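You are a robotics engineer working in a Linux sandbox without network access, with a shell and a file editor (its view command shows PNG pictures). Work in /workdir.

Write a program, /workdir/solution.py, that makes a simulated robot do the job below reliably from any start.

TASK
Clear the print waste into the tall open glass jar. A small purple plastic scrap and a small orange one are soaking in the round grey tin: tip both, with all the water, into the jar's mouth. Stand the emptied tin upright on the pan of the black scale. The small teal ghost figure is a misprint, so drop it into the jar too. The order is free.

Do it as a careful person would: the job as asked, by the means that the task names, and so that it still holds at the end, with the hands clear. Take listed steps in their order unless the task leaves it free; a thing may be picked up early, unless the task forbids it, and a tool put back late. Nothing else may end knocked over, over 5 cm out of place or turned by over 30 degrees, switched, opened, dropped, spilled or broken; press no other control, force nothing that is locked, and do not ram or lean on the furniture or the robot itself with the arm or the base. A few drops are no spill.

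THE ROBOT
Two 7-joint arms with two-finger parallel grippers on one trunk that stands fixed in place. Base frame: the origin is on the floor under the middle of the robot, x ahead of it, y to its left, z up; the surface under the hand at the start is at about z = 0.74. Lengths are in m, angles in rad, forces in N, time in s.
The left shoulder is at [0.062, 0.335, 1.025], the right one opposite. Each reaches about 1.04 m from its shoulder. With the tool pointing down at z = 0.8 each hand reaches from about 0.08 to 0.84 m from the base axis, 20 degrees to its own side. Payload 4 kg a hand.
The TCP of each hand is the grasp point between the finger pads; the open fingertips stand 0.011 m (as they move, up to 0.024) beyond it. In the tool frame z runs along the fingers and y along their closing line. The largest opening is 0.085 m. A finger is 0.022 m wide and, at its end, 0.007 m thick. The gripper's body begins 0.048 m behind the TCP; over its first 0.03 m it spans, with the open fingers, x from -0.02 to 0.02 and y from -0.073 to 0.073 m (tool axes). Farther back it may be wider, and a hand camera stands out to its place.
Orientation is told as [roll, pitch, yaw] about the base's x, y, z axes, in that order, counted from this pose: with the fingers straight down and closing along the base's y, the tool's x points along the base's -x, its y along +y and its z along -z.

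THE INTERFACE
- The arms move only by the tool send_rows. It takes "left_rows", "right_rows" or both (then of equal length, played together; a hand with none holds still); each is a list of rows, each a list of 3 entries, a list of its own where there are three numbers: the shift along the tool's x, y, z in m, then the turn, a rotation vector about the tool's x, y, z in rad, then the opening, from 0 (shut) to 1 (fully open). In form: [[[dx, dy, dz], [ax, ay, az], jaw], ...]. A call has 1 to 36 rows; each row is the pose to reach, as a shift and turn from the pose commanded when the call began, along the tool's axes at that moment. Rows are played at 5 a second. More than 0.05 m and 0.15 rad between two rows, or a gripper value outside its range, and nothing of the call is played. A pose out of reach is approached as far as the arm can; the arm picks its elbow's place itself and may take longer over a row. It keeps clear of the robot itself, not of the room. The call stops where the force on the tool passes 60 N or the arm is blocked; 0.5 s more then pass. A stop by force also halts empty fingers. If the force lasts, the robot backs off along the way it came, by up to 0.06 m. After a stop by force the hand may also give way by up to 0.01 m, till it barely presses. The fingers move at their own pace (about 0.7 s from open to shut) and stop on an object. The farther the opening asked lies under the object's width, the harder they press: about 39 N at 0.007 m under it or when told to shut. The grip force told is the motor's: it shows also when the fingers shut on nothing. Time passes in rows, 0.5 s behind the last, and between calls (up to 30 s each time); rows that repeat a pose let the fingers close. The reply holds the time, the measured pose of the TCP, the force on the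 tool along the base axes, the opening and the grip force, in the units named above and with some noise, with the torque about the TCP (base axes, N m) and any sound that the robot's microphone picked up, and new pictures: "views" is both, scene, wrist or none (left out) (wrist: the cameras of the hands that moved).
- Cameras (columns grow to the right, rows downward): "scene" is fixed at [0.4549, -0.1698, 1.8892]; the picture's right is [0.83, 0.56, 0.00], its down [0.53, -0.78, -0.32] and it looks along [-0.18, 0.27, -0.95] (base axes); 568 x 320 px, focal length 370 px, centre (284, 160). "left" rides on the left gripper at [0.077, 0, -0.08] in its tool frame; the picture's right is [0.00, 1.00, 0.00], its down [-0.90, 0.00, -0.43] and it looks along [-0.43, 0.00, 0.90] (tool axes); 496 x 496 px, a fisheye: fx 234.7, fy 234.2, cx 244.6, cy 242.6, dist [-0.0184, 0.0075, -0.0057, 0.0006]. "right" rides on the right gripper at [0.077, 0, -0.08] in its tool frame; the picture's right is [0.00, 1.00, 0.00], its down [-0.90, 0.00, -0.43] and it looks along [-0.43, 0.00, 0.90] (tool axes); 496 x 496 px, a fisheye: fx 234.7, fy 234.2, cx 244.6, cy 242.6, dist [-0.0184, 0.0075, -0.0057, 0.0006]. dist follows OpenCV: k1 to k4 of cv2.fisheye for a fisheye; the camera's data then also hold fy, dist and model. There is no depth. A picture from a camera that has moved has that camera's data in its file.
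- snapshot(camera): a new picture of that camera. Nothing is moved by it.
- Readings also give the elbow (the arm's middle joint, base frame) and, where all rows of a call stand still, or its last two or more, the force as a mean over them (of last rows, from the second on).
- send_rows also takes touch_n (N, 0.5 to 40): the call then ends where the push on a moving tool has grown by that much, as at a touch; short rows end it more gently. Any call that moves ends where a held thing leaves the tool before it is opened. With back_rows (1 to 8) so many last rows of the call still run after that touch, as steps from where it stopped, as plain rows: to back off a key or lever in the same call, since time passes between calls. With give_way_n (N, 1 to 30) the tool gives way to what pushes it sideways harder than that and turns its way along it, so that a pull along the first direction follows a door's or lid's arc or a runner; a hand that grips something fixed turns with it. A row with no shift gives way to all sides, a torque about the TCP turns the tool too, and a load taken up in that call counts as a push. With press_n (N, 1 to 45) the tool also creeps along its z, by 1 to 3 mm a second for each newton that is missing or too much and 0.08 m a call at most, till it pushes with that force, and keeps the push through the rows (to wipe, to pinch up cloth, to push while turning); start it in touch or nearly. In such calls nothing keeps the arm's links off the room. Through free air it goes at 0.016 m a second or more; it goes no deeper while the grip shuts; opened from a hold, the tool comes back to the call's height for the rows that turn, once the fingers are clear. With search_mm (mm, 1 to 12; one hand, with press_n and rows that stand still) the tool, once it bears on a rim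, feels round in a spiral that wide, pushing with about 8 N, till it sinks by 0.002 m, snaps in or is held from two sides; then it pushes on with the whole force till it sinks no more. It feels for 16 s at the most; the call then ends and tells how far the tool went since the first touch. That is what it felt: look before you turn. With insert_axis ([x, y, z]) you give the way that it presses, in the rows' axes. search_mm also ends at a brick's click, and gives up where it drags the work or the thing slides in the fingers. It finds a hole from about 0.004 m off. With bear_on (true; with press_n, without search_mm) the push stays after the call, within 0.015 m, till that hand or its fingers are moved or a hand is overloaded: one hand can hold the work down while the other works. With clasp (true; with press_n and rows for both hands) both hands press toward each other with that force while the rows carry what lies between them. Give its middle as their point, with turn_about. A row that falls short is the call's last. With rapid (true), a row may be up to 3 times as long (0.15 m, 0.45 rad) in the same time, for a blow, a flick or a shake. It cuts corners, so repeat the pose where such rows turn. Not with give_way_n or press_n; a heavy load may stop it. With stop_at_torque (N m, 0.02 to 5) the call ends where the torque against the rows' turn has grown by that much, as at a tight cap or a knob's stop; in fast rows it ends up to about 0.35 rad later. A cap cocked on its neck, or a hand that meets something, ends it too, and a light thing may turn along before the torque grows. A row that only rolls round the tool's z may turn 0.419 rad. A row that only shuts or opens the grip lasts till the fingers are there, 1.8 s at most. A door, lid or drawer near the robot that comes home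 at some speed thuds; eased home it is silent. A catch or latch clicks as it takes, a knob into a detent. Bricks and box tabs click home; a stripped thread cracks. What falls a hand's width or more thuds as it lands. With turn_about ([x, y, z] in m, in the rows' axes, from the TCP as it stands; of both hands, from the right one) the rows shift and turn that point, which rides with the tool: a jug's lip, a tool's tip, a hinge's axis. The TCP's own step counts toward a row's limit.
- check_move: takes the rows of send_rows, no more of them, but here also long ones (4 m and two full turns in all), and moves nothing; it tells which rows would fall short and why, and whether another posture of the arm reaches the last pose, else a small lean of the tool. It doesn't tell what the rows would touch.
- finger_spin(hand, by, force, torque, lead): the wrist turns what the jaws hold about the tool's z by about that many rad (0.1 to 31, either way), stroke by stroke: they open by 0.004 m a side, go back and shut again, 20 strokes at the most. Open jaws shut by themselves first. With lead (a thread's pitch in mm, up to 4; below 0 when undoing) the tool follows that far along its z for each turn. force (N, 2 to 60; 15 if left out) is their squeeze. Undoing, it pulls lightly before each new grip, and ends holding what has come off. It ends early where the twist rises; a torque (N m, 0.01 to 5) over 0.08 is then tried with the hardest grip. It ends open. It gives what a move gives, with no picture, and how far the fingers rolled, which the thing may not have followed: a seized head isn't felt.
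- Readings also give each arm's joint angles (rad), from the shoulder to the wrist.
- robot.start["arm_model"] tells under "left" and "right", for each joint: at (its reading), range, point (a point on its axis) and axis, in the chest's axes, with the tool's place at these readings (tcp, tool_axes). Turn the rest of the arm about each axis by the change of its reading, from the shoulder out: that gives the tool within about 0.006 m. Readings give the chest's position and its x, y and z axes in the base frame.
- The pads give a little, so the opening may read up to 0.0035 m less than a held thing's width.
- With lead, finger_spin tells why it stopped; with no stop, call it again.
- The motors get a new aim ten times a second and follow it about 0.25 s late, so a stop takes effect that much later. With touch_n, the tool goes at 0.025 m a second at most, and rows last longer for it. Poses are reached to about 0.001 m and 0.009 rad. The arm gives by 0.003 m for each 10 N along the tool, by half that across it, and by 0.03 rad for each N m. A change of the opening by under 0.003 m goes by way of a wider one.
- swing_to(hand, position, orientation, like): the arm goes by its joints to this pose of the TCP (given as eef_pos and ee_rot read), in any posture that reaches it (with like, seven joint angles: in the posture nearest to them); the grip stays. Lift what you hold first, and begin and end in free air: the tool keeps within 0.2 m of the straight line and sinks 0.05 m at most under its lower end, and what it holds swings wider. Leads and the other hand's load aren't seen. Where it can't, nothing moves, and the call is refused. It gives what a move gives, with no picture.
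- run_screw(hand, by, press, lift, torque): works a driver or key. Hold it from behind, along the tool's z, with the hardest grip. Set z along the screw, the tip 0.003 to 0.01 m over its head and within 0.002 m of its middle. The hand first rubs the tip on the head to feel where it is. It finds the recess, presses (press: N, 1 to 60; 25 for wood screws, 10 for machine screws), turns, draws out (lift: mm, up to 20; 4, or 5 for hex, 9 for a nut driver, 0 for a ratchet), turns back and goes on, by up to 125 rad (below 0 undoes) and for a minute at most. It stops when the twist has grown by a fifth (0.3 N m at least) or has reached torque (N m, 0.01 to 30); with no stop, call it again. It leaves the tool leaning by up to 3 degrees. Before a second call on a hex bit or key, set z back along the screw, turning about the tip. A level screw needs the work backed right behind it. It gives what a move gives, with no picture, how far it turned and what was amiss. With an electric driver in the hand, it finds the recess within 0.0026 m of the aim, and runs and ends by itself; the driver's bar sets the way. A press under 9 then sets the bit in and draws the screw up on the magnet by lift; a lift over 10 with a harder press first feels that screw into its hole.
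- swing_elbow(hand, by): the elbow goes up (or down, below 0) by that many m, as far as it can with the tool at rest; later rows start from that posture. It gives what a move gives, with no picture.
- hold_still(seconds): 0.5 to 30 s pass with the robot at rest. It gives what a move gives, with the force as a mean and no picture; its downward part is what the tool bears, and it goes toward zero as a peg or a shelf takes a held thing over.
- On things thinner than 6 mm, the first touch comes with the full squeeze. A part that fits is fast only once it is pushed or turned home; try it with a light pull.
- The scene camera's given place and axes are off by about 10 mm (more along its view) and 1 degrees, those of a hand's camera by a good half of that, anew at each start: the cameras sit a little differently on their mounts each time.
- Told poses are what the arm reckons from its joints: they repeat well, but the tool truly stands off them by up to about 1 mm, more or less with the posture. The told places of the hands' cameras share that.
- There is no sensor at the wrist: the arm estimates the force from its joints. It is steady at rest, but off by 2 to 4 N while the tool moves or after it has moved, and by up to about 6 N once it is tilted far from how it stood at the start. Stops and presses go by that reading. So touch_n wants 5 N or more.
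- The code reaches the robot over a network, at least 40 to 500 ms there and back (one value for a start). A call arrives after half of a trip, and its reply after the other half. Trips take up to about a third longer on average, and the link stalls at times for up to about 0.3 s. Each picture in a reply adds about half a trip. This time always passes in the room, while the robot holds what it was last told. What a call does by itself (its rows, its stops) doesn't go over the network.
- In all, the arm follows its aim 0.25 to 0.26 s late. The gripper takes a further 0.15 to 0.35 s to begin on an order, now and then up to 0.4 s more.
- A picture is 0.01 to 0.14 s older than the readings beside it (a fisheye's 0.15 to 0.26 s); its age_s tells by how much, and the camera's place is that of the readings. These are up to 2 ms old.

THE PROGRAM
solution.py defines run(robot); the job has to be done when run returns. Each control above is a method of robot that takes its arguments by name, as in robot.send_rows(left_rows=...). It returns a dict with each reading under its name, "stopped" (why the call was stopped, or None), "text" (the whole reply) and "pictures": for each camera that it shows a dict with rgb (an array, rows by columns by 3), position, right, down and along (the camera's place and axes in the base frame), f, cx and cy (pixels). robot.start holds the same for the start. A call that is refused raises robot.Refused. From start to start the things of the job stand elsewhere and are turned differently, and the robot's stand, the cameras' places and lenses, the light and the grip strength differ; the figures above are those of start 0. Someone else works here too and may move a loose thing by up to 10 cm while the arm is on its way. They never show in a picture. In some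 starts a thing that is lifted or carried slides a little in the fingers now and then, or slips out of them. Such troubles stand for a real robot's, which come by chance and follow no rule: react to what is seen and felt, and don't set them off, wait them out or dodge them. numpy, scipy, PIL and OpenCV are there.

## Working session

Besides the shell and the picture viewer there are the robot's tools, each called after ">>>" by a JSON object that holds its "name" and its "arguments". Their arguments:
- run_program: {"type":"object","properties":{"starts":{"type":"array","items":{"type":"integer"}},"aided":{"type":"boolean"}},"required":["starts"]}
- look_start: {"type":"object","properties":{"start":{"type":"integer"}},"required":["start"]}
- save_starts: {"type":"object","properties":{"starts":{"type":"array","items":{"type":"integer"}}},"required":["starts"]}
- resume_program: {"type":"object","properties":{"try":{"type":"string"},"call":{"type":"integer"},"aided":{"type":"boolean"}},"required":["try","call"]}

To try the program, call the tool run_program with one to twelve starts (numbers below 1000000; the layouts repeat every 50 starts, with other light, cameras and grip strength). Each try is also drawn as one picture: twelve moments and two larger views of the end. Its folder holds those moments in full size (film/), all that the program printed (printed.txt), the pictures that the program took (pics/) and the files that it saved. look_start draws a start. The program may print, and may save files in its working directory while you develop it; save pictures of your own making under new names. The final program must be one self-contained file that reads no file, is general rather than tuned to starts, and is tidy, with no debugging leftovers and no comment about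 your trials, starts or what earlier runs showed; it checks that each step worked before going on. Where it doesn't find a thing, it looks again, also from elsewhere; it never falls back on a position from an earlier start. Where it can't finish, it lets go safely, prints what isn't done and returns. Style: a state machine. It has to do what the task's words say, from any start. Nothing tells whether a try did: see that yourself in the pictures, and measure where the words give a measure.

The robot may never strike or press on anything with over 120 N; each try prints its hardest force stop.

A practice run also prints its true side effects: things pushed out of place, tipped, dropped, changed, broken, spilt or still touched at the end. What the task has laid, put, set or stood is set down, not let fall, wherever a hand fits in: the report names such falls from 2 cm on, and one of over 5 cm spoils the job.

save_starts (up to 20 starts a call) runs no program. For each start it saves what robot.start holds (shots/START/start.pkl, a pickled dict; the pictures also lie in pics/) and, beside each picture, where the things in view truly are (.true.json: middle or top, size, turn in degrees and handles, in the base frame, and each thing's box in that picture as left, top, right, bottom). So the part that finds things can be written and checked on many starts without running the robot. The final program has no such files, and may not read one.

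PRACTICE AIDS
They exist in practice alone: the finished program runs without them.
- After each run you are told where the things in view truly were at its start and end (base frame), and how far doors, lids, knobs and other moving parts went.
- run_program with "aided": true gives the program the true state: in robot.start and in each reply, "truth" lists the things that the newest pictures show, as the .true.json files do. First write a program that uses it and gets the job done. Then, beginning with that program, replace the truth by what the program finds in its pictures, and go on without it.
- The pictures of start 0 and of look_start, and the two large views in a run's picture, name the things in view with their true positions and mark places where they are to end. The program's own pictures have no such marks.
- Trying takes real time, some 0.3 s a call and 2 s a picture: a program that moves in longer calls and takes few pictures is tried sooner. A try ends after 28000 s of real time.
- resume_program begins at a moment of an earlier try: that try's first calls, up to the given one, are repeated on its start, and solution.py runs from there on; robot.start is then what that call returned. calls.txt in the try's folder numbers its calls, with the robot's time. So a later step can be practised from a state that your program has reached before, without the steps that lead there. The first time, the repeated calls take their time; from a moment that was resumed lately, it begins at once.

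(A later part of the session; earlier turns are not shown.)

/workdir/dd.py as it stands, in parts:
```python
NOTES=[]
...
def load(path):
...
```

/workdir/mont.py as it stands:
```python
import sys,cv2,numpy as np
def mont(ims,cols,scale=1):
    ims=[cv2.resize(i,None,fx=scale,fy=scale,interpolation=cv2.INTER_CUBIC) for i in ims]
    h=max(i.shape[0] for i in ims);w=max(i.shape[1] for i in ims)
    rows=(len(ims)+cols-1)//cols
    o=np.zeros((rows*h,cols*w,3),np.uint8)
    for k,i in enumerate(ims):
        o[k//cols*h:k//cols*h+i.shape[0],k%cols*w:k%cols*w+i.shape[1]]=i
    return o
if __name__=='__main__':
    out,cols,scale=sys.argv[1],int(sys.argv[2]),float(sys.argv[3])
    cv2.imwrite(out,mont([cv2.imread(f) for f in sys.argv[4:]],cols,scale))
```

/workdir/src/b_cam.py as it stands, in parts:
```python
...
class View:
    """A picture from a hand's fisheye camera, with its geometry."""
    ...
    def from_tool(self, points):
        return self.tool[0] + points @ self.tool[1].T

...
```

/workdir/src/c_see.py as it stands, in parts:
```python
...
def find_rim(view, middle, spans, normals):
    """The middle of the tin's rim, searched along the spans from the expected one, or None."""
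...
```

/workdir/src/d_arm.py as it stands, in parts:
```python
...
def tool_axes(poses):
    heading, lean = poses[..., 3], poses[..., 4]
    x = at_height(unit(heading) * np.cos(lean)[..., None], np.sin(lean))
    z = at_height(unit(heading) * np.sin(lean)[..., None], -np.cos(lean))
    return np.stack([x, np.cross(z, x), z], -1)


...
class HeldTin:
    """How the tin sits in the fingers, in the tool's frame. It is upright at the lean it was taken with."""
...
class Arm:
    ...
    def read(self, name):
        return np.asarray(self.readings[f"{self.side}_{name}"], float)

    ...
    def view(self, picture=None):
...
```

```bash
cd /workdir && cat src/d_arm.py src/e_plan.py
```

```text
# ---------------------------------------------------------------- arms

UPPER_ARM, FOREARM, HAND_LENGTH = 0.421, 0.314, 0.310
MAX_OPENING = 0.085
FULL_SQUEEZE = 0.009  # an opening this far under a thing's width gives the hardest grip
CAMERA_IN_TOOL = np.array([0.077, 0.0, -0.080])
STRAIGHT_DOWN = np.diag([-1.0, 1.0, -1.0])
SAFE_Z = RIM_Z + 0.07  # at this height the hand and its load pass over everything
SWING_Z = SAFE_Z + 0.05
STAND_OFF = 0.07  # where the fingers start from, and go back to, along their own axis
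SAFE_TILT = np.radians(35)  # the full tin spills nothing at this tilt
BRISK, STEADY, SLOW, CREEP = (0.04, 0.13), (0.02, 0.09), (0.01, 0.04), (0.003, 0.02)  # m and rad in a row


class Trouble(Exception):
    """A step did not go as planned."""


class Breakage(Exception):
    """Something was heard to break."""


def tool_axes(poses):
    heading, lean = poses[..., 3], poses[..., 4]
    x = at_height(unit(heading) * np.cos(lean)[..., None], np.sin(lean))
    z = at_height(unit(heading) * np.sin(lean)[..., None], -np.cos(lean))
    return np.stack([x, np.cross(z, x), z], -1)


def pose_at(point, heading, lean, in_tool=(0.0, 0.0, 0.0)):
    """The pose that brings a point of the tool to the given point."""
    pose = np.r_[point, heading, lean]
    pose[:3] -= tool_axes(pose) @ in_tool
    return pose


def raised(pose, z=SAFE_Z):
    return np.r_[pose[:2], max(pose[2], z), pose[3:]]


def backed_off(pose, distance=STAND_OFF):
    return pose_at(pose[:3], *pose[3:], in_tool=(0.0, 0.0, distance))


def hand_spheres(poses, opening):
    """Middles and radii of spheres that cover the hand at these poses."""
    half = opening / 2
    tip = 0.026 - 0.3 * half
    spheres = [(0, 0, -0.075, 0.03), (0.087, 0, -0.1, 0.025), (-0.045, 0, -0.103, 0.026), (0, 0, -HAND_LENGTH, 0.06)]
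    spheres += [(0, 0, z, 0.042) for z in np.arange(-0.27, -0.1, 0.03)]
    for s in (-1, 1):
        spheres += [(0, s * (half + 0.002), tip - 0.008, 0.011), (0, s * (half + 0.005), -0.008, 0.013),
                    (0, s * (half + 0.014), tip - 0.048, 0.02), (0, s * 0.052, -0.06, 0.022),
                    (0, s * 0.05, -0.08, 0.022), (0.06, s * 0.025, -0.16, 0.028)]
    spheres = np.array(spheres)
    middles = poses[..., None, :3] + np.einsum("...ij,kj->...ki", tool_axes(poses), spheres[:, :3])
    return middles, spheres[:, 3]


class HeldTin:
    """How the tin sits in the fingers, in the tool's frame. It is upright at the lean it was taken with."""

    def __init__(self, lean):
        self.lean = lean
        self.forward, self.left, self.up = tool_axes(np.r_[0.0, 0.0, 0.0, 0.0, lean])
        self.normals = ring() @ [self.forward, self.left, self.up]
        self.rim = 0.016 * self.up - 0.004 * self.forward  # as deep as the palm allows

    def lip(self):
        return self.rim + TIN_RADIUS * self.forward

    def standing(self, place, level, heading):
        """The hand's pose when the tin stands at this place."""
        return pose_at(np.r_[place, level + TIN_HEIGHT], heading, self.lean, self.rim)

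    def measure(self, view):
        """Follow a slide in the fingers."""
        tcp, axes = view.tool
        spans = 0.025 * np.array([self.forward, self.up]) @ axes.T
        rim = find_rim(view, view.from_tool(self.rim), spans, self.normals @ axes.T)
        if rim is not None:
            self.rim = (rim - tcp) @ axes
        note('held', np.array([self.forward, self.up]) @ self.rim * 1000)  #D

    def scraps(self, view):
        return scraps_within(view, view.from_tool(self.rim + 0.9 * TIN_RADIUS * self.normals), 40)


class Arm:
    """One arm with its gripper and camera. Both arms share the dict of latest readings."""

    def __init__(self, robot, side, readings):
        self.robot, self.side, self.readings = robot, side, readings
        self.sign = 1 if side == "left" else -1
        self.shoulder = np.add(robot.start["arm_model"][side]["point"][1], robot.start["chest position"])
        self.mount = np.zeros(6)
        self.jaw = MAX_OPENING
        self.tin = None  # a HeldTin while the tin is carried

    def read(self, name):
        return np.asarray(self.readings[f"{self.side}_{name}"], float)

    def tool(self):
        return self.read("eef_pos"), Rotation.from_euler("xyz", self.read("ee_rot")).as_matrix() @ STRAIGHT_DOWN

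    def pose(self):
        tcp, axes = self.tool()
        return np.r_[tcp, np.arctan2(axes[0, 1], -axes[1, 1]), np.arctan2(axes[2, 0], -axes[2, 2])]

    def mirrored(self, poses):
        """Poses of the left arm as this arm's."""
        return poses * [1, self.sign, 1, self.sign, 1]

    def view(self, picture=None):
        if picture is None:
            picture = self.robot.snapshot(camera=self.side)["pictures"][self.side]
        view = View(picture, self.side, self.tool(), float(self.read("opening")), self.mount)
        keep(self, picture)  #D
        if self.tin:
            view.free &= ~view.covered_by(view.from_tool(self.tin.rim + 1.1 * TIN_RADIUS * self.tin.normals))
        return view

    def wrist(self, poses):
        """The wrist's place from the shoulder."""
        return poses[..., :3] - HAND_LENGTH * tool_axes(poses)[..., 2] - self.shoulder

    def own_heading(self, poses):
        """The heading, counted from the way that the arm reaches out."""
        return wrap(poses[..., 3] - bearing(self.wrist(poses)))

    def joints(self, poses):
        """The joint angles that reach these poses with the elbow on top."""
        wrist = self.wrist(poses)
        azimuth = bearing(wrist)
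        bend = np.arccos(np.clip((np.sum(wrist ** 2, -1) - UPPER_ARM ** 2 - FOREARM ** 2)
                                 / (2 * UPPER_ARM * FOREARM), -1, 1))
        stoop = (np.arctan2(np.linalg.norm(wrist[..., :2], axis=-1), wrist[..., 2])
                 - np.arctan2(FOREARM * np.sin(bend), UPPER_ARM + FOREARM * np.cos(bend)))
        forearm = tool_axes(np.stack([azimuth] * 4 + [np.pi - stoop - bend], -1))
        hand = np.swapaxes(forearm, -1, -2) @ tool_axes(poses)
        roll = np.arctan2(-hand[..., 1, 2], -hand[..., 0, 2])
        flex = np.arccos(np.clip(hand[..., 2, 2], -1, 1))
        twist = np.arctan2(-hand[..., 2, 1], hand[..., 2, 0])
        s = self.sign
        return np.stack([-s * azimuth, stoop, 0 * bend, bend, s * roll, flex, s * twist], -1)

    def ease(self, poses):
        """The least margin (rad) to a joint's end, a singular posture or the trunk."""
        _, stoop, _, bend, roll, flex, twist = np.moveaxis(self.joints(poses), -1, 0)
        return np.min([stoop + 0.3, bend - 0.35, 2.55 - bend, 2.7 - np.abs(roll), flex, 2.04 - flex,
                       3.0 - np.abs(twist), 6 * (self.wrist(poses)[..., 0] - 0.08)], 0)

    def path_to(self, goal, pace=None, round_shoulder=False):
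        """Eased poses up to the goal: on a straight line, or with the wrist going round the shoulder."""
        pace = pace or (STEADY if self.is_holding() else BRISK)
        ends = np.array([self.pose(), goal])
        wrists = self.wrist(ends)
        azimuths, reaches = bearing(wrists), np.linalg.norm(wrists[:, :2], axis=1)
        ends[:, 3] = azimuths + self.own_heading(ends)

        def poses_at(shares):
            blend = np.column_stack([1 - shares, shares])
            poses = blend @ ends
            if round_shoulder:
                poses[:, :2] += (blend @ reaches)[:, None] * unit(blend @ azimuths) - self.wrist(poses)[:, :2]
            return poses

        steps = 20 * np.diff(poses_at(np.linspace(0, 1, 21)), axis=0)
        rows = max(np.linalg.norm(steps[:, :3], axis=1).max() / pace[0], np.linalg.norm(steps[0, 3:]) / pace[1])
        speeds = np.r_[0.3, 0.7, np.ones(max(0, int(np.ceil(rows)) - 2)), 0.7, 0.3]
        return poses_at(np.cumsum(speeds) / speeds.sum())

    def play(self, poses, **options):
        """Run through the poses; returns why the arm was stopped, or None."""
        for first in range(0, len(poses), 36):
            tcp, axes = self.tool()
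            part = np.asarray(poses[first:first + 36])
            turns = Rotation.from_matrix(axes.T @ tool_axes(part)).as_rotvec()
            rows = [[shift.tolist(), turn.tolist(), float(self.jaw / MAX_OPENING)]
                    for shift, turn in zip((part[:, :3] - tcp) @ axes, turns)]
            stopped = self.report(self.robot.send_rows(**{f"{self.side}_rows": rows}, **options))
            if stopped or not self.is_at(part[-1]):
                return stopped or "the arm fell short"
        return None

    def report(self, reply):
        """Take in a reply's readings; returns why the call was stopped, or None."""
        self.readings.update(reply)
        if "crash" in str(reply.get("heard")):
            raise Breakage("something was heard to break")
        if "left the tool" in (reply["stopped"] or ""):
            raise Trouble("the held thing slipped out of the fingers")
        return reply["stopped"]

    def is_at(self, pose):
        tcp, axes = self.tool()
        turn = Rotation.from_matrix(axes.T @ tool_axes(pose)).magnitude()
        return np.linalg.norm(tcp - pose[:3]) < 0.006 and turn < 0.04

    def follow(self, poses, **options):
        stopped = self.play(poses, **options)
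        if stopped:
            raise Trouble(stopped)

    def move(self, goal, pace=None, **options):
        self.follow(self.path_to(goal, pace), **options)

    def rise(self, z=SAFE_Z):
        if self.pose()[2] < z - 0.01:
            self.move(raised(self.pose(), z))

    def swing(self, goal):
        """Go by the joints to above the goal, into the posture with the elbow on top."""
        self.rise(SWING_Z)
        goal = raised(goal, SWING_Z)
        orientation = Rotation.from_matrix(tool_axes(goal) @ STRAIGHT_DOWN).as_euler("xyz")
        self.report(self.robot.swing_to(hand=self.side, position=goal[:3].tolist(),
                                        orientation=orientation.tolist(), like=self.joints(goal).tolist()))

    def is_wound_up(self):
        """Whether the shoulder or the wrist has flipped over, or is about to."""
        angles = self.read("joint angles")
        return angles[1] < 0.15 or np.abs(angles - self.joints(self.pose()))[::2].max() > 1.6

    def travel(self, goal):
        """Go to a pose over the top of everything; a held tin stays upright enough."""
        self.rise()
        if self.tin:
            goal = np.r_[goal[:4], np.clip(goal[4], self.tin.lean - SAFE_TILT, self.tin.lean)]
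            self.follow(self.path_to(raised(goal), round_shoulder=True))
        elif self.is_wound_up() or self.play(self.path_to(raised(goal), round_shoulder=True)):
            self.swing(goal)
        if not self.is_at(goal):
            self.move(goal)

    def lower_to_touch(self, goal):
        """Bring the load down on what is under it. A touch well over the goal has to be felt twice."""
        self.move(goal + [0, 0, 0.025, 0, 0], STEADY)
        for _ in range(4):
            before = self.pose()[2]
            touched = self.play(self.path_to(goal - [0, 0, 0.012, 0, 0], CREEP), touch_n=6)
            note('touch', (self.pose()[2] - goal[2]) * 1000, self.read("contact_force"))  #D
            if touched and not goal[2] + 0.005 < self.pose()[2] < before - 0.002:
                return
        raise Trouble("nothing was felt under the load")

    def let_go(self):
        """Open the fingers and draw them back along themselves, then up."""
        self.set_jaw(MAX_OPENING)
        self.tin = None
        if self.pose()[2] < SAFE_Z - 0.01:
            self.move(backed_off(self.pose()), SLOW)
        self.rise()

    def set_jaw(self, opening):
        self.jaw = float(np.clip(opening, 0.0, MAX_OPENING))
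        still = [[0.0] * 3, [0.0] * 3, self.jaw / MAX_OPENING]
        self.report(self.robot.send_rows(**{f"{self.side}_rows": [still] * 3}))

    def pinch_gently(self, widest, narrowest):
        """Close in small steps, up to a hold that a brittle thing can bear."""
        self.set_jaw(widest)
        while self.jaw > narrowest and self.read("grasp_force") < 11.5:
            self.set_jaw(self.jaw - (0.001 if self.read("grasp_force") > 3 else 0.002))

    def is_holding(self):
        return self.jaw < MAX_OPENING and self.read("opening") > 0.015 and self.read("grasp_force") > 2


# ---------------------------------------------------------------- planning

SIZES = {"jar": (JAR_RADIUS, JAR_HEIGHT), "tin": (TIN_RADIUS, TIN_HEIGHT), "ghost": (GHOST_RADIUS, GHOST_HEIGHT)}
HEADINGS = np.radians(np.arange(0, 360, 10))
GHOST_GRIP_Z = TABLE_Z + 0.027
TIN_LEANS = np.radians([45, 35])
VIEW_Z = SAFE_Z + 0.1
EMPTY_TILT = np.radians(130)
LIP_SHORT = 0.012  # the stream leaves the lip forward, so the lip stays short of the jar's middle


class Table:
    """Where things were last seen, and the choice of the hand's ways among them."""

    def __init__(self):
        self.places = {}
        self.clutter = cKDTree(np.zeros((1, 3)))

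    def distance(self, points, ignore=None):
        """From these points to the nearest thing on the table."""
        gaps = [self.clutter.query(points, distance_upper_bound=0.2)[0]]
        for name in (SIZES.keys() & self.places.keys()) - {ignore}:
            radius, height = SIZES[name]
            beside = np.linalg.norm(points[..., :2] - self.places[name], axis=-1) - radius
            gaps.append(np.hypot(np.maximum(beside, 0), np.maximum(points[..., 2] - TABLE_Z - height, 0)))
        return np.min(gaps, 0)

    def free_spot(self, name):
        """The place with room around it that is nearest to where a thing was taken from."""
        spots = grid(around(self.places[name], 0.06), 0.01).reshape(-1, 2)
        room = np.minimum(self.distance(at_height(spots, TABLE_Z), ignore=name), 0.07)
        return spots[np.argmax(room - 0.3 * np.linalg.norm(spots - self.places[name], axis=1))]

    def skim(self, poses):
        """These poses of the hand with the ghost, each as low as the things near it allow."""
        tops = np.vstack([self.clutter.data] + [
            np.r_[self.places[name], TABLE_Z + SIZES[name][1]] + SIZES[name][0] * ring()
            for name in self.places.keys() & {"jar", "tin"}])
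        gaps = np.linalg.norm(poses[:, None, :2] - tops[:, :2], axis=-1)
        levels = np.max(tops[:, 2] - 1.5 * np.maximum(gaps - 0.09, 0), 1, initial=PAN_Z)
        return np.column_stack([poses[:, :2], levels + SAFE_Z - RIM_Z, poses[:, 3:]])

    def best(self, arm, paths, costs=0.0, opening=MAX_OPENING, ignore=None):
        """The merit (over 0 if usable) and poses of the path with most room for the joints and the hand."""
        paths = np.array(paths)
        middles, radii = hand_spheres(paths, opening)
        room = np.tanh((self.distance(middles, ignore) - radii).min((1, 2)) / 0.015)
        ease = np.tanh(arm.ease(paths).min(1) / 0.35)
        turns = np.abs(arm.own_heading(paths[:, 0]) - arm.own_heading(arm.pose()))
        merits = np.minimum(room, ease) * (1 + 0.1 * (room + ease)) * np.exp(-0.03 * turns - costs)
        return merits.max(), paths[np.argmax(merits)]

    def viewpoint(self, arm, place, lean, heading=None):
        """A pose near this lean and heading with the camera over a place, or behind it if the hand would hide it."""
        heading = arm.pose()[3] if heading is None else heading
        options = np.array([(heading + turn, lean + extra) for turn in HEADINGS for extra in (0.0, 0.2, 0.4)])
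        slants = np.maximum(options[:, 1] + (0.3 if arm.tin else -0.45), 0.0)
        cameras = at_height(place - (VIEW_Z - TABLE_Z) * np.tan(slants)[:, None] * unit(options[:, 0]), VIEW_Z)
        paths = [[raised(pose_at(camera, *option, CAMERA_IN_TOOL))] for camera, option in zip(cameras, options)]
        return self.best(arm, paths, np.abs(wrap(options - [heading, lean])) @ [0.3, 1.0])[1][0]

    def approach(self, arm, name, poses, costs=0.0):
        """The way in for open fingers round a thing, or back out from it."""
        paths = [[raised(backed_off(pose)), backed_off(pose), backed_off(pose, STAND_OFF / 2), pose] for pose in poses]
        return self.best(arm, paths, costs, ignore=name)

    def ghost_grip(self, arm, lean, axis):
        """The axis is the bearing of a lying ghost, None for a standing one."""
        headings = HEADINGS if axis is None else axis + np.add.outer([0, np.pi], [0, -0.15, 0.15]).ravel()
        poses = [np.r_[self.places["ghost"], GHOST_GRIP_Z, heading, lean] for heading in headings]
        return self.approach(arm, "ghost", poses)

    def ghost_drop(self, arm, lean):
        """The way down into the jar's mouth, as deep as the knuckles allow."""
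        z = RIM_Z - 0.004 + 0.04 * abs(np.sin(lean))
        poses = [np.r_[self.places["jar"], z, heading, lean] for heading in HEADINGS]
        return self.best(arm, [[raised(pose), pose] for pose in poses], ignore="jar")

    def tin_grip(self, arm, tin, place, level):
        """For the tin that stands, or is to stand, at this place on this level."""
        return self.approach(arm, "tin", [tin.standing(place, level, heading) for heading in HEADINGS])

    def pour_poses(self, tin, heading, tilts):
        """Poses that tilt the tin forward about its lip, which sinks toward the jar's mouth."""
        lip = self.places["jar"] - LIP_SHORT * unit(heading)
        return np.array([pose_at(np.r_[lip, RIM_Z + 0.02 + 0.055 * max(np.cos(tilt), 0.0)],
                                 heading, tin.lean - tilt, tin.lip()) for tilt in tilts])

    def pour(self, arm, tin):
        tilts = np.linspace(SAFE_TILT, EMPTY_TILT, 7)
        return self.best(arm, [self.pour_poses(tin, heading, tilts) for heading in HEADINGS], opening=2 * TIN_RADIUS)

    def plan_ghost(self, arms, axis):
        """The arm (the first, unless another is clearly better) and the grip for the ghost."""
        plans = []
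        for (arm, liking), lean in itertools.product(zip(arms, (1.0, 0.8)), (0.0, -0.25, 0.25, -0.5, 0.5)):
            merit, path = self.ghost_grip(arm, lean, axis)
            plans.append((liking * (1 - 0.6 * abs(lean)) * min(merit, self.ghost_drop(arm, lean)[0]), (arm, path[-1])))
            note('plan ghost', arm.side, path[-1][3:], merit, plans[-1][0])  #D
        return usable(max(plans, key=lambda plan: plan[0]), "take the ghost to the jar")

    def plan_tin(self, arms, to_pour):
        """The arm and the grip that serve for all that is still to be done with the tin."""
        plans = []
        for (arm, liking), lean in itertools.product(zip(arms, (1.0, 0.9)), TIN_LEANS):
            tin = HeldTin(lean)
            merit, path = self.tin_grip(arm, tin, self.places["tin"], TABLE_Z)
            merits = [merit, self.tin_grip(arm, tin, self.places["pan"], PAN_Z)[0]]
            merits += [self.pour(arm, tin)[0]] if to_pour else []
            plans.append((liking * lean / TIN_LEANS[0] * min(merits), (arm, path[-1])))
            note('plan tin', arm.side, path[-1][3:], np.array(merits))  #D
        return usable(max(plans, key=lambda plan: plan[0]), "take the tin")


def usable(plan, purpose):
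    """A plan without its merit, if that is good enough."""
    merit, way = plan
    if merit < 0.05:
        raise Trouble(f"there is no free way to {purpose}")
    return way
```

```bash
cd /workdir && cat src/f_job.py
```

```text
# ---------------------------------------------------------------- the job

CHORES = {"pour": "the tin is not emptied into the jar",
          "stand": "the tin is not seen standing on the scale's pan",
          "scraps": "the two scraps are not both seen in the jar",
          "ghost": "the teal ghost is not seen in the jar"}
# Camera places with heading and lean, and the resting pose: for the left arm, mirrored for the right one.
LOOKOUTS = np.array([(0.50, 0.16, 1.14, -1.3, 0.6), (0.62, 0.22, 1.10, 0.0, 0.15), (0.50, 0.26, 1.12, 0.9, 0.3)])
REST = np.array([0.30, 0.58, 1.12, -1.0, 0.6])
SIDE_STEPS = np.array([(0.0, 0.0), (0.0, 0.09), (0.09, 0.0), (0.0, -0.09)])
ROUND_THINGS = {"jar": (jar_evidence, 0.35), "tin": (tin_evidence, 0.3), "ghost": (ghost_evidence, 0.4)}
MAY_MOVE = 0.12  # how far from its last place a thing is looked for
MAX_VISITS = 9


class Job:
    """The state machine. Each state is a method that does one step, checks it and returns the next state.

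    survey -> choose
    choose -> locate_tin -> grip_tin -> choose
    choose -> aim_tin -> pour -> finish_chore -> choose
    choose -> locate_pan -> stand_tin -> check_tin -> finish_chore
    choose -> check_scraps -> finish_chore
    choose -> locate_ghost -> grip_ghost -> aim_ghost -> drop_ghost -> check_ghost -> finish_chore
    choose -> park
    A thing that has moved leads one state back, one that is not found leads to survey, a Trouble
    leads to recover, and a Breakage or a state that comes up too often leads to abandon.
    The ghost comes last, so that the water does not splash off it.
    """

    def __init__(self, robot):
        self.robot = robot
        readings = dict(robot.start)
        self.arm, self.idle_arm = (Arm(robot, side, readings) for side in ("left", "right"))
        self.table = Table()
        self.places = self.table.places
        self.todo = list(CHORES)
        self.undone = []
        self.visits = Counter()
        self.surveys = 0
        self.held = None
        self.grip = None  # the pose that the thing at hand is taken with
        self.goal = None  # the pose that it is being brought to
        self.ghost_axis = None

    def run(self):
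        state = self.survey
        while state:
            note('==', state.__name__)  #D
            self.visits[state] += state not in (self.choose, self.abandon)
            try:
                state = state() if self.visits[state] <= MAX_VISITS else self.abandon
            except (Trouble, Breakage, self.robot.Refused) as mishap:
                print(f"{state.__name__}: {mishap}")
                note('TROUBLE', mishap)  #D
                remedy = self.abandon if isinstance(mishap, Breakage) else self.recover
                state = remedy if self.todo else None
        print("Not done: " + "; ".join(self.undone) if self.undone else "Done.")

    # ---- shared steps

    def use(self, arm):
        """Hand the work to an arm; the other one rests at its side."""
        if arm is not self.arm:
            self.arm.travel(self.arm.mirrored(REST))
            self.arm, self.idle_arm = arm, self.arm

    def look_down(self, place, lean=0.0, heading=None):
        self.arm.travel(self.table.viewpoint(self.arm, place, lean, heading))
        return self.arm.view()

    def look_around(self, name):
        """Views of a thing from above and then from its sides, for as long as more are asked for."""
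        return (self.look_down(self.places[name] + step, lean=0.35) for step in SIDE_STEPS)

    def update(self, name, place):
        """Keep a thing's new place; returns how far off the last one was, or infinity if there is no new one."""
        if place is None:
            return np.inf
        moved, self.places[name] = apart(place, self.places[name]), place
        return moved

    def track(self, name, view, reach=MAY_MOVE):
        return self.update(name, find_round([view], around(self.places[name], reach), *ROUND_THINGS[name]))

    def track_ghost(self, view):
        if self.ghost_axis is None:
            return self.track("ghost", view, 0.05)
        seen = measure_ghost(view, self.places["ghost"], 0.05)
        return apart(seen[0], self.places["ghost"]) if seen else np.inf

    def check_hold(self):
        if not self.arm.is_holding():
            raise Trouble("the fingers hold nothing")

    def set_down(self, pose):
        self.arm.travel(raised(pose))
        self.arm.lower_to_touch(pose)
        self.held = None
        self.arm.let_go()

    # ---- general states

    def survey(self):
        """Look over the table with both hands, each time from other places."""
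        views = [] if self.surveys else [arm.view(self.robot.start["pictures"][arm.side])
                                         for arm in (self.arm, self.idle_arm)]
        shift = np.r_[0.06 * unit(2.4 * self.surveys), 0, 0, 0] * (self.surveys > 0)
        self.surveys += 1
        for arm in (self.idle_arm, self.arm) if self.held else (self.arm, self.idle_arm):
            self.use(arm)
            for *camera, heading, lean in arm.mirrored(LOOKOUTS) + shift:
                arm.travel(pose_at(camera, heading, lean, CAMERA_IN_TOOL))
                views.append(arm.view())
        self.calibrate_cameras(views)
        found = {"ghost": find_ghost(views, WORK_AREA), "pan": find_pan(views, TABLE_AREA)}
        for name in ("jar", "tin") if "stand" in self.todo else ("jar",):
            evidence, least = ROUND_THINGS[name]
            found[name] = find_round(views, WORK_AREA, evidence, 0.65 * least)
        self.places.update({name: place for name, place in found.items() if place is not None and name != self.held})
        known = [(place, SIZES[name][0] if name in SIZES else SCALE_WIDTH / 2) for name, place in self.places.items()]
        self.table.clutter = cKDTree(find_clutter(views, known))
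        note('places', self.places, self.table.clutter.n)  #D
        return self.choose

    def calibrate_cameras(self, views):
        arms = {arm.side: arm for arm in (self.arm, self.idle_arm)}
        if not all(arm.mount.any() for arm in arms.values()):
            for side, mount in calibrate(views).items():
                arms[side].mount = mount
        for view in views:
            view.remount(arms[view.side].mount)

    def choose(self):
        """Go on with the first chore that is left, once all that it needs has been found."""
        if not self.todo:
            return self.park
        needed, state = {
            "pour": ({"tin", "jar", "pan"}, self.aim_tin if self.held else self.locate_tin),
            "stand": ({"tin", "pan"}, self.locate_pan if self.held else self.locate_tin),
            "scraps": ({"jar"}, self.check_scraps),
            "ghost": ({"ghost", "jar"}, self.aim_ghost if self.held else self.locate_ghost),
        }[self.todo[0]]
        return state if needed <= self.places.keys() else self.survey

    def recover(self):
        """Bring the hand back up, with its load if it still has one; else see where things are now."""
        self.arm.set_jaw(self.arm.jaw)
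        if self.held and self.arm.is_holding():
            self.arm.rise()
            return self.choose
        self.held = None
        self.arm.let_go()
        return {"stand": self.check_tin, "ghost": self.check_ghost}.get(self.todo[0], self.survey)

    def abandon(self):
        """Give up the chore and those that need it, and set a load down where there is room."""
        given_up = ["pour", "stand", "scraps"] if self.todo[0] == "pour" else self.todo[:1]
        self.undone += [CHORES[chore] for chore in given_up]
        self.todo = self.todo[len(given_up):]
        self.visits.clear()
        load, self.held = self.held, None
        if load and self.arm.is_holding():
            spot, tin = self.table.free_spot(load), self.arm.tin
            self.set_down(tin.standing(spot, TABLE_Z, self.grip[3]) if tin else np.r_[spot, self.grip[2:]])
        else:
            self.arm.let_go()
        return self.choose

    def finish_chore(self):
        self.todo.pop(0)
        self.visits.clear()
        return self.choose

    def park(self):
        self.arm.travel(self.arm.mirrored(REST))

    # ---- the tin

    def locate_tin(self):
        """Measure the tin from straight above, and choose the grip."""
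        arm, grip = self.table.plan_tin((self.arm, self.idle_arm), "pour" in self.todo)
        self.use(arm)
        moved = self.track("tin", self.look_down(self.places["tin"], lean=0.4, heading=grip[3]))
        if moved > 0.02:
            return self.locate_tin if moved < np.inf else self.survey
        plan = self.table.tin_grip(arm, HeldTin(grip[4]), self.places["tin"], TABLE_Z)
        self.grip = usable(plan, "take the tin")[-1]
        return self.grip_tin

    def grip_tin(self):
        """Slide the open fingers round the tin while it stays put, grip it and lift it level."""
        arm, tin, place = self.arm, HeldTin(self.grip[4]), self.places["tin"]
        arm.travel(backed_off(self.grip))
        seen = find_standing_tin(arm.view(), place, TABLE_Z, 0.03)
        if seen is None or apart(seen, place) > 0.008:
            return self.locate_tin
        self.grip = tin.standing((seen + place) / 2, TABLE_Z, self.grip[3])
        arm.move(backed_off(self.grip), SLOW)
        arm.move(self.grip, SLOW, touch_n=8)
        if find_standing_tin(arm.view(), seen, TABLE_Z, 0.008) is None:
            arm.let_go()
            return self.locate_tin
        arm.set_jaw(2 * TIN_RADIUS - FULL_SQUEEZE)
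        self.check_hold()
        self.held, arm.tin = "tin", tin
        arm.move(raised(self.grip), SLOW)
        self.check_hold()
        return self.choose

    def aim_tin(self):
        """Bring the tin's lip over the jar's mouth, until the jar is seen right under it."""
        arm = self.arm
        self.goal = usable(self.table.pour(arm, arm.tin), "pour")[0]
        arm.travel(self.goal)
        self.check_hold()
        view = arm.view()
        arm.tin.measure(view)
        moved = self.track("jar", view)
        return self.pour if moved < 0.008 else self.aim_tin if moved < np.inf else self.survey

    def pour(self):
        """Tilt the tin about its lip, let it drain, see that the scraps are out, and tilt it back."""
        arm, heading = self.arm, self.goal[3]
        arm.move(self.table.pour_poses(arm.tin, heading, [SAFE_TILT])[0], SLOW)
        for first, last in itertools.pairwise([SAFE_TILT, np.pi / 2, EMPTY_TILT, EMPTY_TILT]):
            arm.follow(self.table.pour_poses(arm.tin, heading, np.linspace(first, last, 21)[1:]))
            view = arm.view()
            arm.tin.measure(view)
            left_over = arm.tin.scraps(view)
        arm.follow(self.table.pour_poses(arm.tin, heading, np.linspace(EMPTY_TILT, SAFE_TILT, 18)))
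        self.check_hold()
        return self.aim_tin if left_over else self.finish_chore

    def locate_pan(self):
        """See the scale's pan again, from above."""
        arm = self.arm
        self.goal = usable(self.table.tin_grip(arm, arm.tin, self.places["pan"], PAN_Z), "reach the scale")[-1]
        view = self.look_down(self.places["pan"], arm.tin.lean - SAFE_TILT, self.goal[3])
        self.check_hold()
        arm.tin.measure(view)
        moved = self.update("pan", find_pan([view], around(self.places["pan"], MAY_MOVE)))
        return self.stand_tin if moved < 0.015 else self.locate_pan if moved < np.inf else self.survey

    def stand_tin(self):
        """Set the tin down on the middle of the pan."""
        self.set_down(self.arm.tin.standing(self.places["pan"], PAN_Z, self.goal[3]))
        return self.check_tin

    def check_tin(self):
        """See the tin stand upright on the pan."""
        for view in self.look_around("pan"):
            place = find_standing_tin(view, self.places["pan"], PAN_Z, 0.04)
            if place is not None:
                self.places["tin"] = place
                return self.finish_chore
        self.places.pop("tin", None)
        return self.survey

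    def check_scraps(self):
        """See both scraps on the jar's floor."""
        missing = {"purple", "orange"}
        floor = np.r_[self.places["jar"], TABLE_Z + 0.02] + JAR_RADIUS * ring()
        for view in self.look_around("jar"):
            missing -= scraps_within(view, floor, 12)
            if not missing:
                return self.finish_chore
        return self.abandon

    # ---- the ghost

    def locate_ghost(self):
        """Measure the ghost from straight above, and choose the grip."""
        arm, grip = self.table.plan_ghost((self.arm, self.idle_arm), self.ghost_axis)
        self.use(arm)
        seen = measure_ghost(self.look_down(self.places["ghost"], heading=grip[3]), self.places["ghost"], MAY_MOVE)
        note('ghost', seen)  #D
        if not seen:
            return self.survey
        place, axis, slenderness = seen
        if self.update("ghost", place) > 0.025:
            return self.locate_ghost
        self.ghost_axis = axis if slenderness > 1.22 else None
        self.grip = usable(self.table.ghost_grip(arm, grip[4], self.ghost_axis), "take the ghost")[-1]
        return self.grip_ghost

    def grip_ghost(self):
        """Go down round the ghost while it stays put, and pinch it gently: it is brittle."""
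        arm = self.arm
        arm.travel(backed_off(self.grip))
        if self.track_ghost(arm.view()) > 0.012:
            return self.locate_ghost
        self.grip[:2] = self.places["ghost"]
        arm.move(self.grip, SLOW, touch_n=8)
        if self.track_ghost(arm.view()) > 0.012:
            arm.let_go()
            return self.locate_ghost
        arm.pinch_gently(GHOST_HEIGHT, 1.2 * GHOST_RADIUS)
        self.check_hold()
        self.held = "ghost"
        return self.aim_ghost

    def aim_ghost(self):
        """Carry the ghost low, where a fall does it no harm, then up to where it doesn't hide the jar's mouth."""
        arm = self.arm
        self.goal = usable(self.table.ghost_drop(arm, self.grip[4]), "reach the jar")[-1]
        lookout = raised(self.goal)
        lookout[:2] -= 0.22 * max(lookout[4], 0.0) * unit(lookout[3])
        way = self.table.skim(arm.path_to(lookout, round_shoulder=True))
        if arm.play(np.vstack([arm.path_to(way[0]), way[1:]])):
            arm.travel(lookout)
        self.check_hold()
        moved = self.track("jar", arm.view())
        return self.drop_ghost if moved < 0.008 else self.aim_ghost if moved < np.inf else self.survey

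    def drop_ghost(self):
        """Dip the ghost into the mouth and open the fingers just enough."""
        arm = self.arm
        self.goal[:2] = self.places["jar"]
        if not arm.is_at(raised(self.goal)):
            arm.move(raised(self.goal))
        arm.move(self.goal, SLOW, touch_n=8)
        self.held = None
        arm.set_jaw(arm.read("opening") + 0.016)
        arm.move(raised(arm.pose()), STEADY)
        arm.let_go()
        return self.check_ghost

    def check_ghost(self):
        """See the ghost on the jar's floor."""
        for view in self.look_around("jar"):
            if self.track("jar", view) < np.inf and measure_ghost(view, self.places["jar"], JAR_RADIUS - 0.008):
                return self.finish_chore
        self.places.pop("ghost", None)
        return self.survey


def run(robot):
    Job(robot).run()
```

```bash
cd /workdir && cat devtail.py && cat ev.py && cat show.py && cat exp6.py && ls runs
```

```text
# ---- dev only
import pickle, time as _time, sys as _sys
np.set_printoptions(precision=3, suppress=True, linewidth=200)
_LOG = open('log.txt', 'w'); _DATA = []; _T = {}; _TAG = ['']; _W = {}
def _fmt(a):
    if isinstance(a, (float, np.floating)): return '%.3f' % a
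    if isinstance(a, (tuple, list)): return '(' + ' '.join(_fmt(x) for x in a) + ')'
    if isinstance(a, dict): return ' '.join(f'{k}={_fmt(v)}' for k, v in a.items())
    return str(a)
def note(*a):
    if a[0] == '==': _TAG[0] = a[1]
    print(*[_fmt(x) for x in a], file=_LOG); _LOG.flush()
def _truth(r):
    T = _T
    for t in r.get('truth', []):
        for k, m in (('tin', 'scrap tin'), ('jar', 'glass storage jar'), ('pan', 'postal scale pan')):
            if t['name'] == m: T[k] = t
    if 'pan0' not in T and 'tin' in T: T['pan0'] = np.add(T['tin']['centre'][:2], [0.288, 0.25])
    for t in r.get('truth', []):
        if t['name'] == 'small ghost figurine' and 'pan0' in T:
            if min(apart(t['centre'], T['pan0'] + o) for o in ([-0.069, -0.113], [0.073, -0.115])) > 0.006: T['ghost'] = t
    if 'truth' in r: T['scraps'] = [t['centre'] for t in r['truth'] if 'support' in t['name']]
def keep(arm, pic):
    _DATA.append(dict(tag=_TAG[0], side=arm.side, pic=pic, truth=dict(_T), mount=arm.mount.copy(),
                      tin=None if arm.tin is None else (arm.tin.lean, arm.tin.rim.copy()),
                      r={k: v for k, v in arm.readings.items() if k not in ('pictures', 'truth', 'arm_model', 'text')}))
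    note('  pic', len(_DATA) - 1)
class _Spy:
    def __init__(s, robot): s._r = robot; s.start = robot.start; s.Refused = robot.Refused; s.job = None; _truth(robot.start)
    def __getattr__(s, name):
        def call(**kw):
            r = getattr(s._r, name)(**kw); _truth(r)
            side = kw.get('hand') or kw.get('camera') or ('left' if 'left_rows' in kw else 'right')
            o = ''
            if name != 'snapshot':
                a = Arm(s, side, r); tcp, ax = a.tool()
                o = f"  {r['time']:.0f}s {side[0]} {name[:5]} {a.pose()} q{np.round(a.read('joint angles'), 1)} o{a.read('opening'):.4f} g{a.read('grasp_force'):.0f} {r['stopped'] or ''} {r.get('heard', '')}"
            for k in ('ghost', 'tin', 'jar', 'pan'):
                if k not in _T: continue
                c = np.array(_T[k].get('centre', _T[k].get('top')))
                if name != 'snapshot' and np.linalg.norm(c - tcp) < 0.035:
                    o += f" {k}@{np.round(ax.T @ (c - tcp) * 1000).astype(int)} t{_T[k].get('tilt')}"; _W[k] = c
                elif k not in _W or np.linalg.norm(_W[k] - c) > 0.0015:
                    o += f" {'MOVED ' if k in _W else ''}{k} {c} t{_T[k].get('tilt')}"; _W[k] = c
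            if o: note(o)
            return r
        return call
def run(robot):
    try: Job(_Spy(robot)).run()
    finally: note('cpu', _time.process_time(), _T.get('scraps')); pickle.dump(_DATA, open('data.pkl', 'wb'))
import sys,glob,re,os
for p in sorted(sum([glob.glob('runs/'+a+'*') for a in sys.argv[1:]],[]),key=lambda p:(p[:8],int(p.split('start')[1]))):
    L=open(p+'/log.txt').read().splitlines();o=[];last={};st=''
    for l in L:
        l=re.sub(r'\s+',' ',l).replace('[ ','[').replace(' ]',']')
        if l.startswith('=='):
            st=l[3:]
            if st not in('choose','finish_chore'): o.append('>'+''.join(w[:2] for w in st.split('_')))
        if 'TROUBLE' in l or 'crash' in l: o.append('!!'+l[:100])
        m=re.search(r'MOVED .*',l)
        g=re.search(r'MOVED ghost \[\S+ \S+ (\S+)\] t(\d+)',l)
        if g and st in('drop_ghost','check_ghost','inspect_jar','pour','locate_pan','stand_tin') and l.count('MOVED')==1: o.append(f'~{float(g.group(1))*1000-740:.0f}t{g.group(2)}')
        elif m: o.append('{'+m.group(0)[6:]+'}')
        m=re.search(r'g(\d+) .*(tin|ghost)@\[(.*?)\] t(\d+)',l)
        if m and int(m.group(1))>6:
            v=[int(x) for x in m.group(3).split()];k=m.group(2)
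            if k not in last or max(abs(a-b) for a,b in zip(v,last[k]))>2: o.append(f'{k[0]}@{v}{m.group(1)}N'.replace(' ',''));last[k]=v
        m=re.match(r'(\w)\w+_evidence \d+ \[.*\] (\S+) next (\S+)',l)
        if m: o.append(f'{m.group(1)}{m.group(2)[2:4]}'+(f'/{m.group(3)[2:4]}' if float(m.group(2))-float(m.group(3))<0.15 else ''))
        m=re.match(r'(held rim|rim|find_pan).* (\S+)$',l)
        if m and (float(m.group(2))<0.62 or m.group(1)=='find_pan'): o.append(m.group(1)[-3:]+m.group(2)[2:4])
        if l.startswith('touch'): o.append('touch'+l.split()[1][:4])
        if l.startswith('find_ghost'): o.append('G'+l.split()[1][1:4])
        if l.startswith('scraps') and st in('inspect_jar','check_scraps'): o.append(l[7:])
    print(p[5:],' '.join(o))
from dd import *
ims=[];cache={}
for a in sys.argv[2:]:
    r,s,tag,n=a.split(':');p=f'runs/{r}_start{s}'
    if p not in cache: cache[p]=load(p)
    d=[d for d in cache[p] if d['tag']==tag][int(n)]
    im=np.clip(255*(d['v'].rgb[...,::-1]/255)**0.8,0,255).astype(np.uint8).copy();cv2.putText(im,a,(5,485),0,0.6,(0,255,255),1);ims.append(im)
cv2.imwrite('v/a.png',mont(ims,4,float(sys.argv[1])))
def run(robot):
    spy=_Spy(robot);J=Job(spy);A=J.arm
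    r=robot.snapshot(camera='left');tcp,ax=A.tool()
    print(A.pose(),A.read('opening'),A.read('grasp_force'),[(np.round(ax.T@(np.array(t['centre'])-tcp)*1000),t['tilt']) for t in r['truth'] if t['name']=='scrap tin'])
    cv2.imwrite('m.png',r['pictures']['left']['rgb'][...,::-1])
003_start0
004_start4
005_start4
006_start0
006_start1
006_start11
006_start13
006_start15
006_start2
006_start3
006_start5
006_start6
006_start7
006_start8
006_start9
007_start0
007_start8
008_start1
008_start11
008_start13
008_start15
008_start2
008_start3
008_start30
008_start31
008_start4
008_start5
008_start50
008_start7
009_start10
009_start12
009_start14
009_start16
009_start17
009_start18
009_start6
009_start9
010_start14
010_start17
010_start8
011_start10
011_start19
011_start20
011_start21
011_start22
011_start23
011_start24
011_start25
011_start26
011_start27
012_start10
013_start10
014_start0
014_start10
014_start26
014_start50
015_start0
015_start10
015_start50
015_start8
016_start19
016_start20
016_start21
017_start21
018_start21
019_start21
020_start21
021_start10
022_start21
023_start21
```

```bash
cd /workdir && python3 ev.py 008 009 011 | grep -o '^[0-9]*_start[0-9]*\|t@[^ ]*\|!![^>]*' | tr '\n' ' ' | sed 's/ 0\([01][0-9]_\)/\n0\1/g'; echo; cat dd.py; ls runs/023_start21 runs/023_start21/pics
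```

```text
008_start1 t@[-8,0,5]24N
008_start2 t@[-9,1,5]24N
008_start3 t@[-8,0,5]23N
008_start4 !!TROUBLE the held thing slipped out of the fingers  t@[-8,0,5]20N
008_start5 t@[-6,0,6]28N
008_start7 t@[-7,0,5]30N t@[-10,0,5]30N
008_start11 t@[-10,-1,4]36N
008_start13 t@[-9,0,5]36N
008_start15 t@[-7,-1,7]38N
008_start30 t@[-9,0,4]24N
008_start31 t@[-7,0,5]31N
008_start50 t@[-9,0,5]42N t@[-6,1,5]42N
009_start6 t@[-9,-1,5]34N
009_start9 t@[-7,0,6]38N t@[-4,0,5]37N t@[0,1,0]36N
009_start10 t@[-10,0,4]40N !! 154s r send_ [0.451 -0.044 0.974 -0.074 -0.001] q[0.5 0.5 -0.2 1.5 0.1 1.2 -0.8] o0.0384 g1 stopped {ghost [7.296 -15.95 -59.971] t1} !!TROUBLE the held thing slipped out of the fingers  !!TROUBLE the fingers hold nothing  !!TROUBLE the fingers hold nothing  !!TROUBLE the fingers hold nothing  !!TROUBLE the fingers hold nothing  !!TROUBLE the fingers hold nothing  !!TROUBLE the fingers hold nothing  !!TROUBLE the fingers hold nothing 
009_start12 t@[-10,-1,4]33N
009_start14 t@[-9,1,5]22N t@[-5,-1,1]19N t@[-2,-1,0]18N
009_start16 t@[-10,0,3]30N
009_start17 t@[-8,1,5]26N
009_start18 t@[-7,0,5]42N
011_start10 t@[-10,-1,3]41N !!TROUBLE the held thing slipped out of the fingers  !!TROUBLE the held thing slipped out of the fingers  !! 311s r send_ [0.43 -0.304 0.767 2.442 0.] q[0. 0.6 -0. 2.1 0.1 0.4 2.3] o0.0336 g0 stopped in row 3 {ghost [7.297 -15.951 -59.971] t0} !!TROUBLE something was heard to break 
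011_start19 t@[-9,0,4]30N
011_start20 t@[-7,0,5]23N t@[-2,-1,2]21N
011_start21 t@[-8,0,4]26N
011_start22 t@[-9,0,4]24N
011_start23 t@[-9,0,4]34N
011_start24 t@[-9,0,5]25N
011_start25 t@[-9,-1,4]20N
011_start26 t@[-10,0,3]39N
011_start27 t@[-9,0,5]24N 
NOTES=[]
def note(*a): NOTES.append(a)
import pickle,glob,os,time,sys
for f in sorted(glob.glob('/workdir/src/[a-e]_*.py')): exec(compile(open(f).read(),f,'exec'))
from mont import mont
R0=np.diag([-1.,1.,-1.])
def mk(d,mount=np.zeros(6)):
    s=d.get('side','right');r=d['r']
    return View(d['pic'],s,(np.array(r[s+'_eef_pos']),Rotation.from_euler('xyz',r[s+'_ee_rot']).as_matrix()@R0),r[s+'_opening'],mount)
def run_data(path):
    D=pickle.load(open(path+'/data.pkl','rb'))
    c='/workdir/v/mount_'+os.path.basename(path)+'.pkl'
    if not os.path.exists(c):
        pickle.dump(calibrate([mk(d) for d in D if d['tag'] in('start','s1','s2','s3','survey')]),open(c,'wb'))
    m=pickle.load(open(c,'rb'))
    for d in D: d['v']=mk(d,m.get(d.get('side','right'),np.zeros(6)))
    return D
def load(path):
    D=pickle.load(open(path+'/data.pkl','rb'))
    m={}
    for d in D:
        if d['mount'].any(): m[d['side']]=d['mount']
    c='/workdir/v/mount_'+os.path.basename(path)+'.pkl'
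    if len(m)<2:
        if not os.path.exists(c): pickle.dump(calibrate([mk(d) for d in D[:8]]),open(c,'wb'))
        m=pickle.load(open(c,'rb'))
    for d in D:
        v=d['v']=mk(d,m[d['side']])
        if d['tin']:
            t=d['held']=HeldTin(d['tin'][0]);t.rim=d['tin'][1]
            v.free&=~v.covered_by(v.from_tool(t.rim+1.1*TIN_RADIUS*t.normals))
    return D
def keep(*a): pass
def edge(im,m,c): im[m^ndimage.binary_erosion(m)]=c
def dataset(tags):
    for d in pickle.load(open('/workdir/v/set.pkl','rb')):
        if d['tag'] in tags:
            v=d['v']=mk(d,d['mount'])
            if d['tin']:
                t=d['held']=HeldTin(d['tin'][0]);t.rim=d['tin'][1]
                v.free&=~v.covered_by(v.from_tool(t.rim+1.1*TIN_RADIUS*t.normals))
            yield d
runs/023_start21:
calls.txt
film
film.png
log.txt
m.png
pics
printed.txt
solution.py

runs/023_start21/pics:
077_left.json
077_left.png
```

```bash
cd /workdir && cat > t15.py <<'E'
from dd import *
import json
def wide(view,t):
    tcp,axes=view.tool
    nom=HeldTin(t.lean).rim
    spans=np.array([0.025*axes[:,0],0.04*axes[:,2]])
    NOTES.clear()
    r=find_rim(view,view.from_tool(nom+[0,0,0.02]),spans,t.normals@axes.T)
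    m,s=NOTES[-1][1:]
    NOTES.clear()
    find_rim(view,view.from_tool(t.rim),0.025*np.array([t.forward,t.up])@axes.T,t.normals@axes.T)
    m0,s0=NOTES[-1][1:]
    return ((m-tcp)@axes-nom)*1000,s,((m0-tcp)@axes-nom)*1000,s0
np.set_printoptions(precision=1,suppress=True)
S=[]
for p in sorted(glob.glob('runs/00[89]*')+glob.glob('runs/01[0-6]*')):
    try: D=load(p)
    except Exception as e: continue
    for d in D:
        if d['tin'] and d['tag'] in('aim_tin','pour','locate_pan'):
            a,s,b,s0=wide(d['v'],d['held']);S.append(s)
            if np.abs(a-b).max()>1.5 or s<0.6: print(p,d['tag'],a,round(s,2),b,round(s0,2))
print(len(S),np.percentile(S,[0,1,5,50]).tolist())
D=load('runs/016_start21');mount=[d['mount'] for d in D if d['side']=='left'][-1]
j=json.load(open('runs/023_start21/pics/077_left.json'));print(j);print(open('runs/023_start21/printed.txt').read())
E
python3 t15.py
```

```text
runs/008_start11 pour [-0.6 -0.   0.6] 0.55 [-0.5 -0.   0.5] 0.55
runs/008_start11 pour [-0.4 -0.  -0.1] 0.58 [-0.4 -0.  -0.1] 0.58
runs/008_start2 aim_tin [ 1.7 -0.  -1.6] 0.55 [ 1.7  0.  -1.5] 0.55
runs/008_start2 pour [4.3 0.  0.7] 0.68 [-4.8 -0.   3.5] 0.68
runs/008_start3 aim_tin [ 1.1 -0.  -0.8] 0.59 [ 4.6 -0.  -8. ] 0.58
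runs/009_start10 pour [-2.4  0.  -0.4] 0.56 [-2.4  0.  -0.4] 0.56
runs/009_start14 pour [ 3.1  0.  -4.3] 0.59 [ 3.1  0.  -4.4] 0.59
runs/009_start14 pour [ 2.1 -0.  -1.7] 0.56 [ 2.   0.  -1.7] 0.56
runs/009_start16 pour [-1.3  0.   0.3] 0.6 [-1.3 -0.   0.4] 0.6
runs/009_start16 locate_pan [-0.8 -0.  -1.1] 0.59 [-2.1 -0.   2.7] 0.58
runs/011_start22 pour [-0.9  0.   0.7] 0.56 [-0.9  0.   0.7] 0.56
runs/011_start22 pour [-0.5  0.   0.3] 0.59 [-0.5  0.   0.3] 0.59
runs/011_start22 locate_pan [ 5.   0.  -9.8] 0.58 [ 5.1  0.  -9.9] 0.58
runs/011_start23 pour [ 7.2 -0.  -3.3] 0.57 [ 7.2  0.  -3.4] 0.57
runs/011_start23 pour [ 7.3  0.  -3.3] 0.58 [ 7.3  0.  -3.3] 0.59
runs/011_start25 pour [ 1.5  0.  -3.5] 0.57 [ 1.5  0.  -3.5] 0.57
runs/011_start26 aim_tin [-0.7  0.   1.4] 0.6 [-0.7  0.   1.4] 0.6
164 [0.550943911075592, 0.556207908987999, 0.5823356300592423, 0.7273379564285278]
{'position': [0.4494, 0.1639, 1.0931], 'right': [1.0, -0.0016, -0.0], 'down': [-0.0016, -0.9637, 0.267], 'along': [-0.0004, -0.267, -0.9637], 'f': 234.7, 'cx': 244.6, 'cy': 242.6, 'fy': 234.2, 'dist': [-0.0184, 0.0075, -0.0057, 0.0006], 'model': 'fisheye', 'age_s': 0.202}
[0.449 0.102 1.002 1.569 0.173] 0.0692 24.2 [(array([-13.,  -1.,  43.]), 35)]
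```

```bash
cd /workdir && cat > t16.py <<'E'
from dd import *
import json
np.set_printoptions(precision=1,suppress=True)
D=load('runs/016_start21');mount=[d['mount'] for d in D if d['side']=='left'][-1]
j=json.load(open('runs/023_start21/pics/077_left.json'));j['rgb']=cv2.imread('runs/023_start21/m.png')[...,::-1]
p=np.array([0.449,0.102,1.002,1.569,0.173]);axes=tool_axes(p);tcp=p[:3]
view=View(j,'left',(tcp,axes),0.0692,mount);t=HeldTin(0.785)
spans=np.array([0.025*axes[:,0],0.04*axes[:,2]])
r=find_rim(view,view.from_tool(t.rim+[0,0,0.02]),spans,t.normals@axes.T)
m,s=NOTES[-1][1:];print(((m-tcp)@axes-t.rim)*1000,s)
E
python3 t16.py
```

```text
[-2.  -0.  39.6] 0.77592903
```

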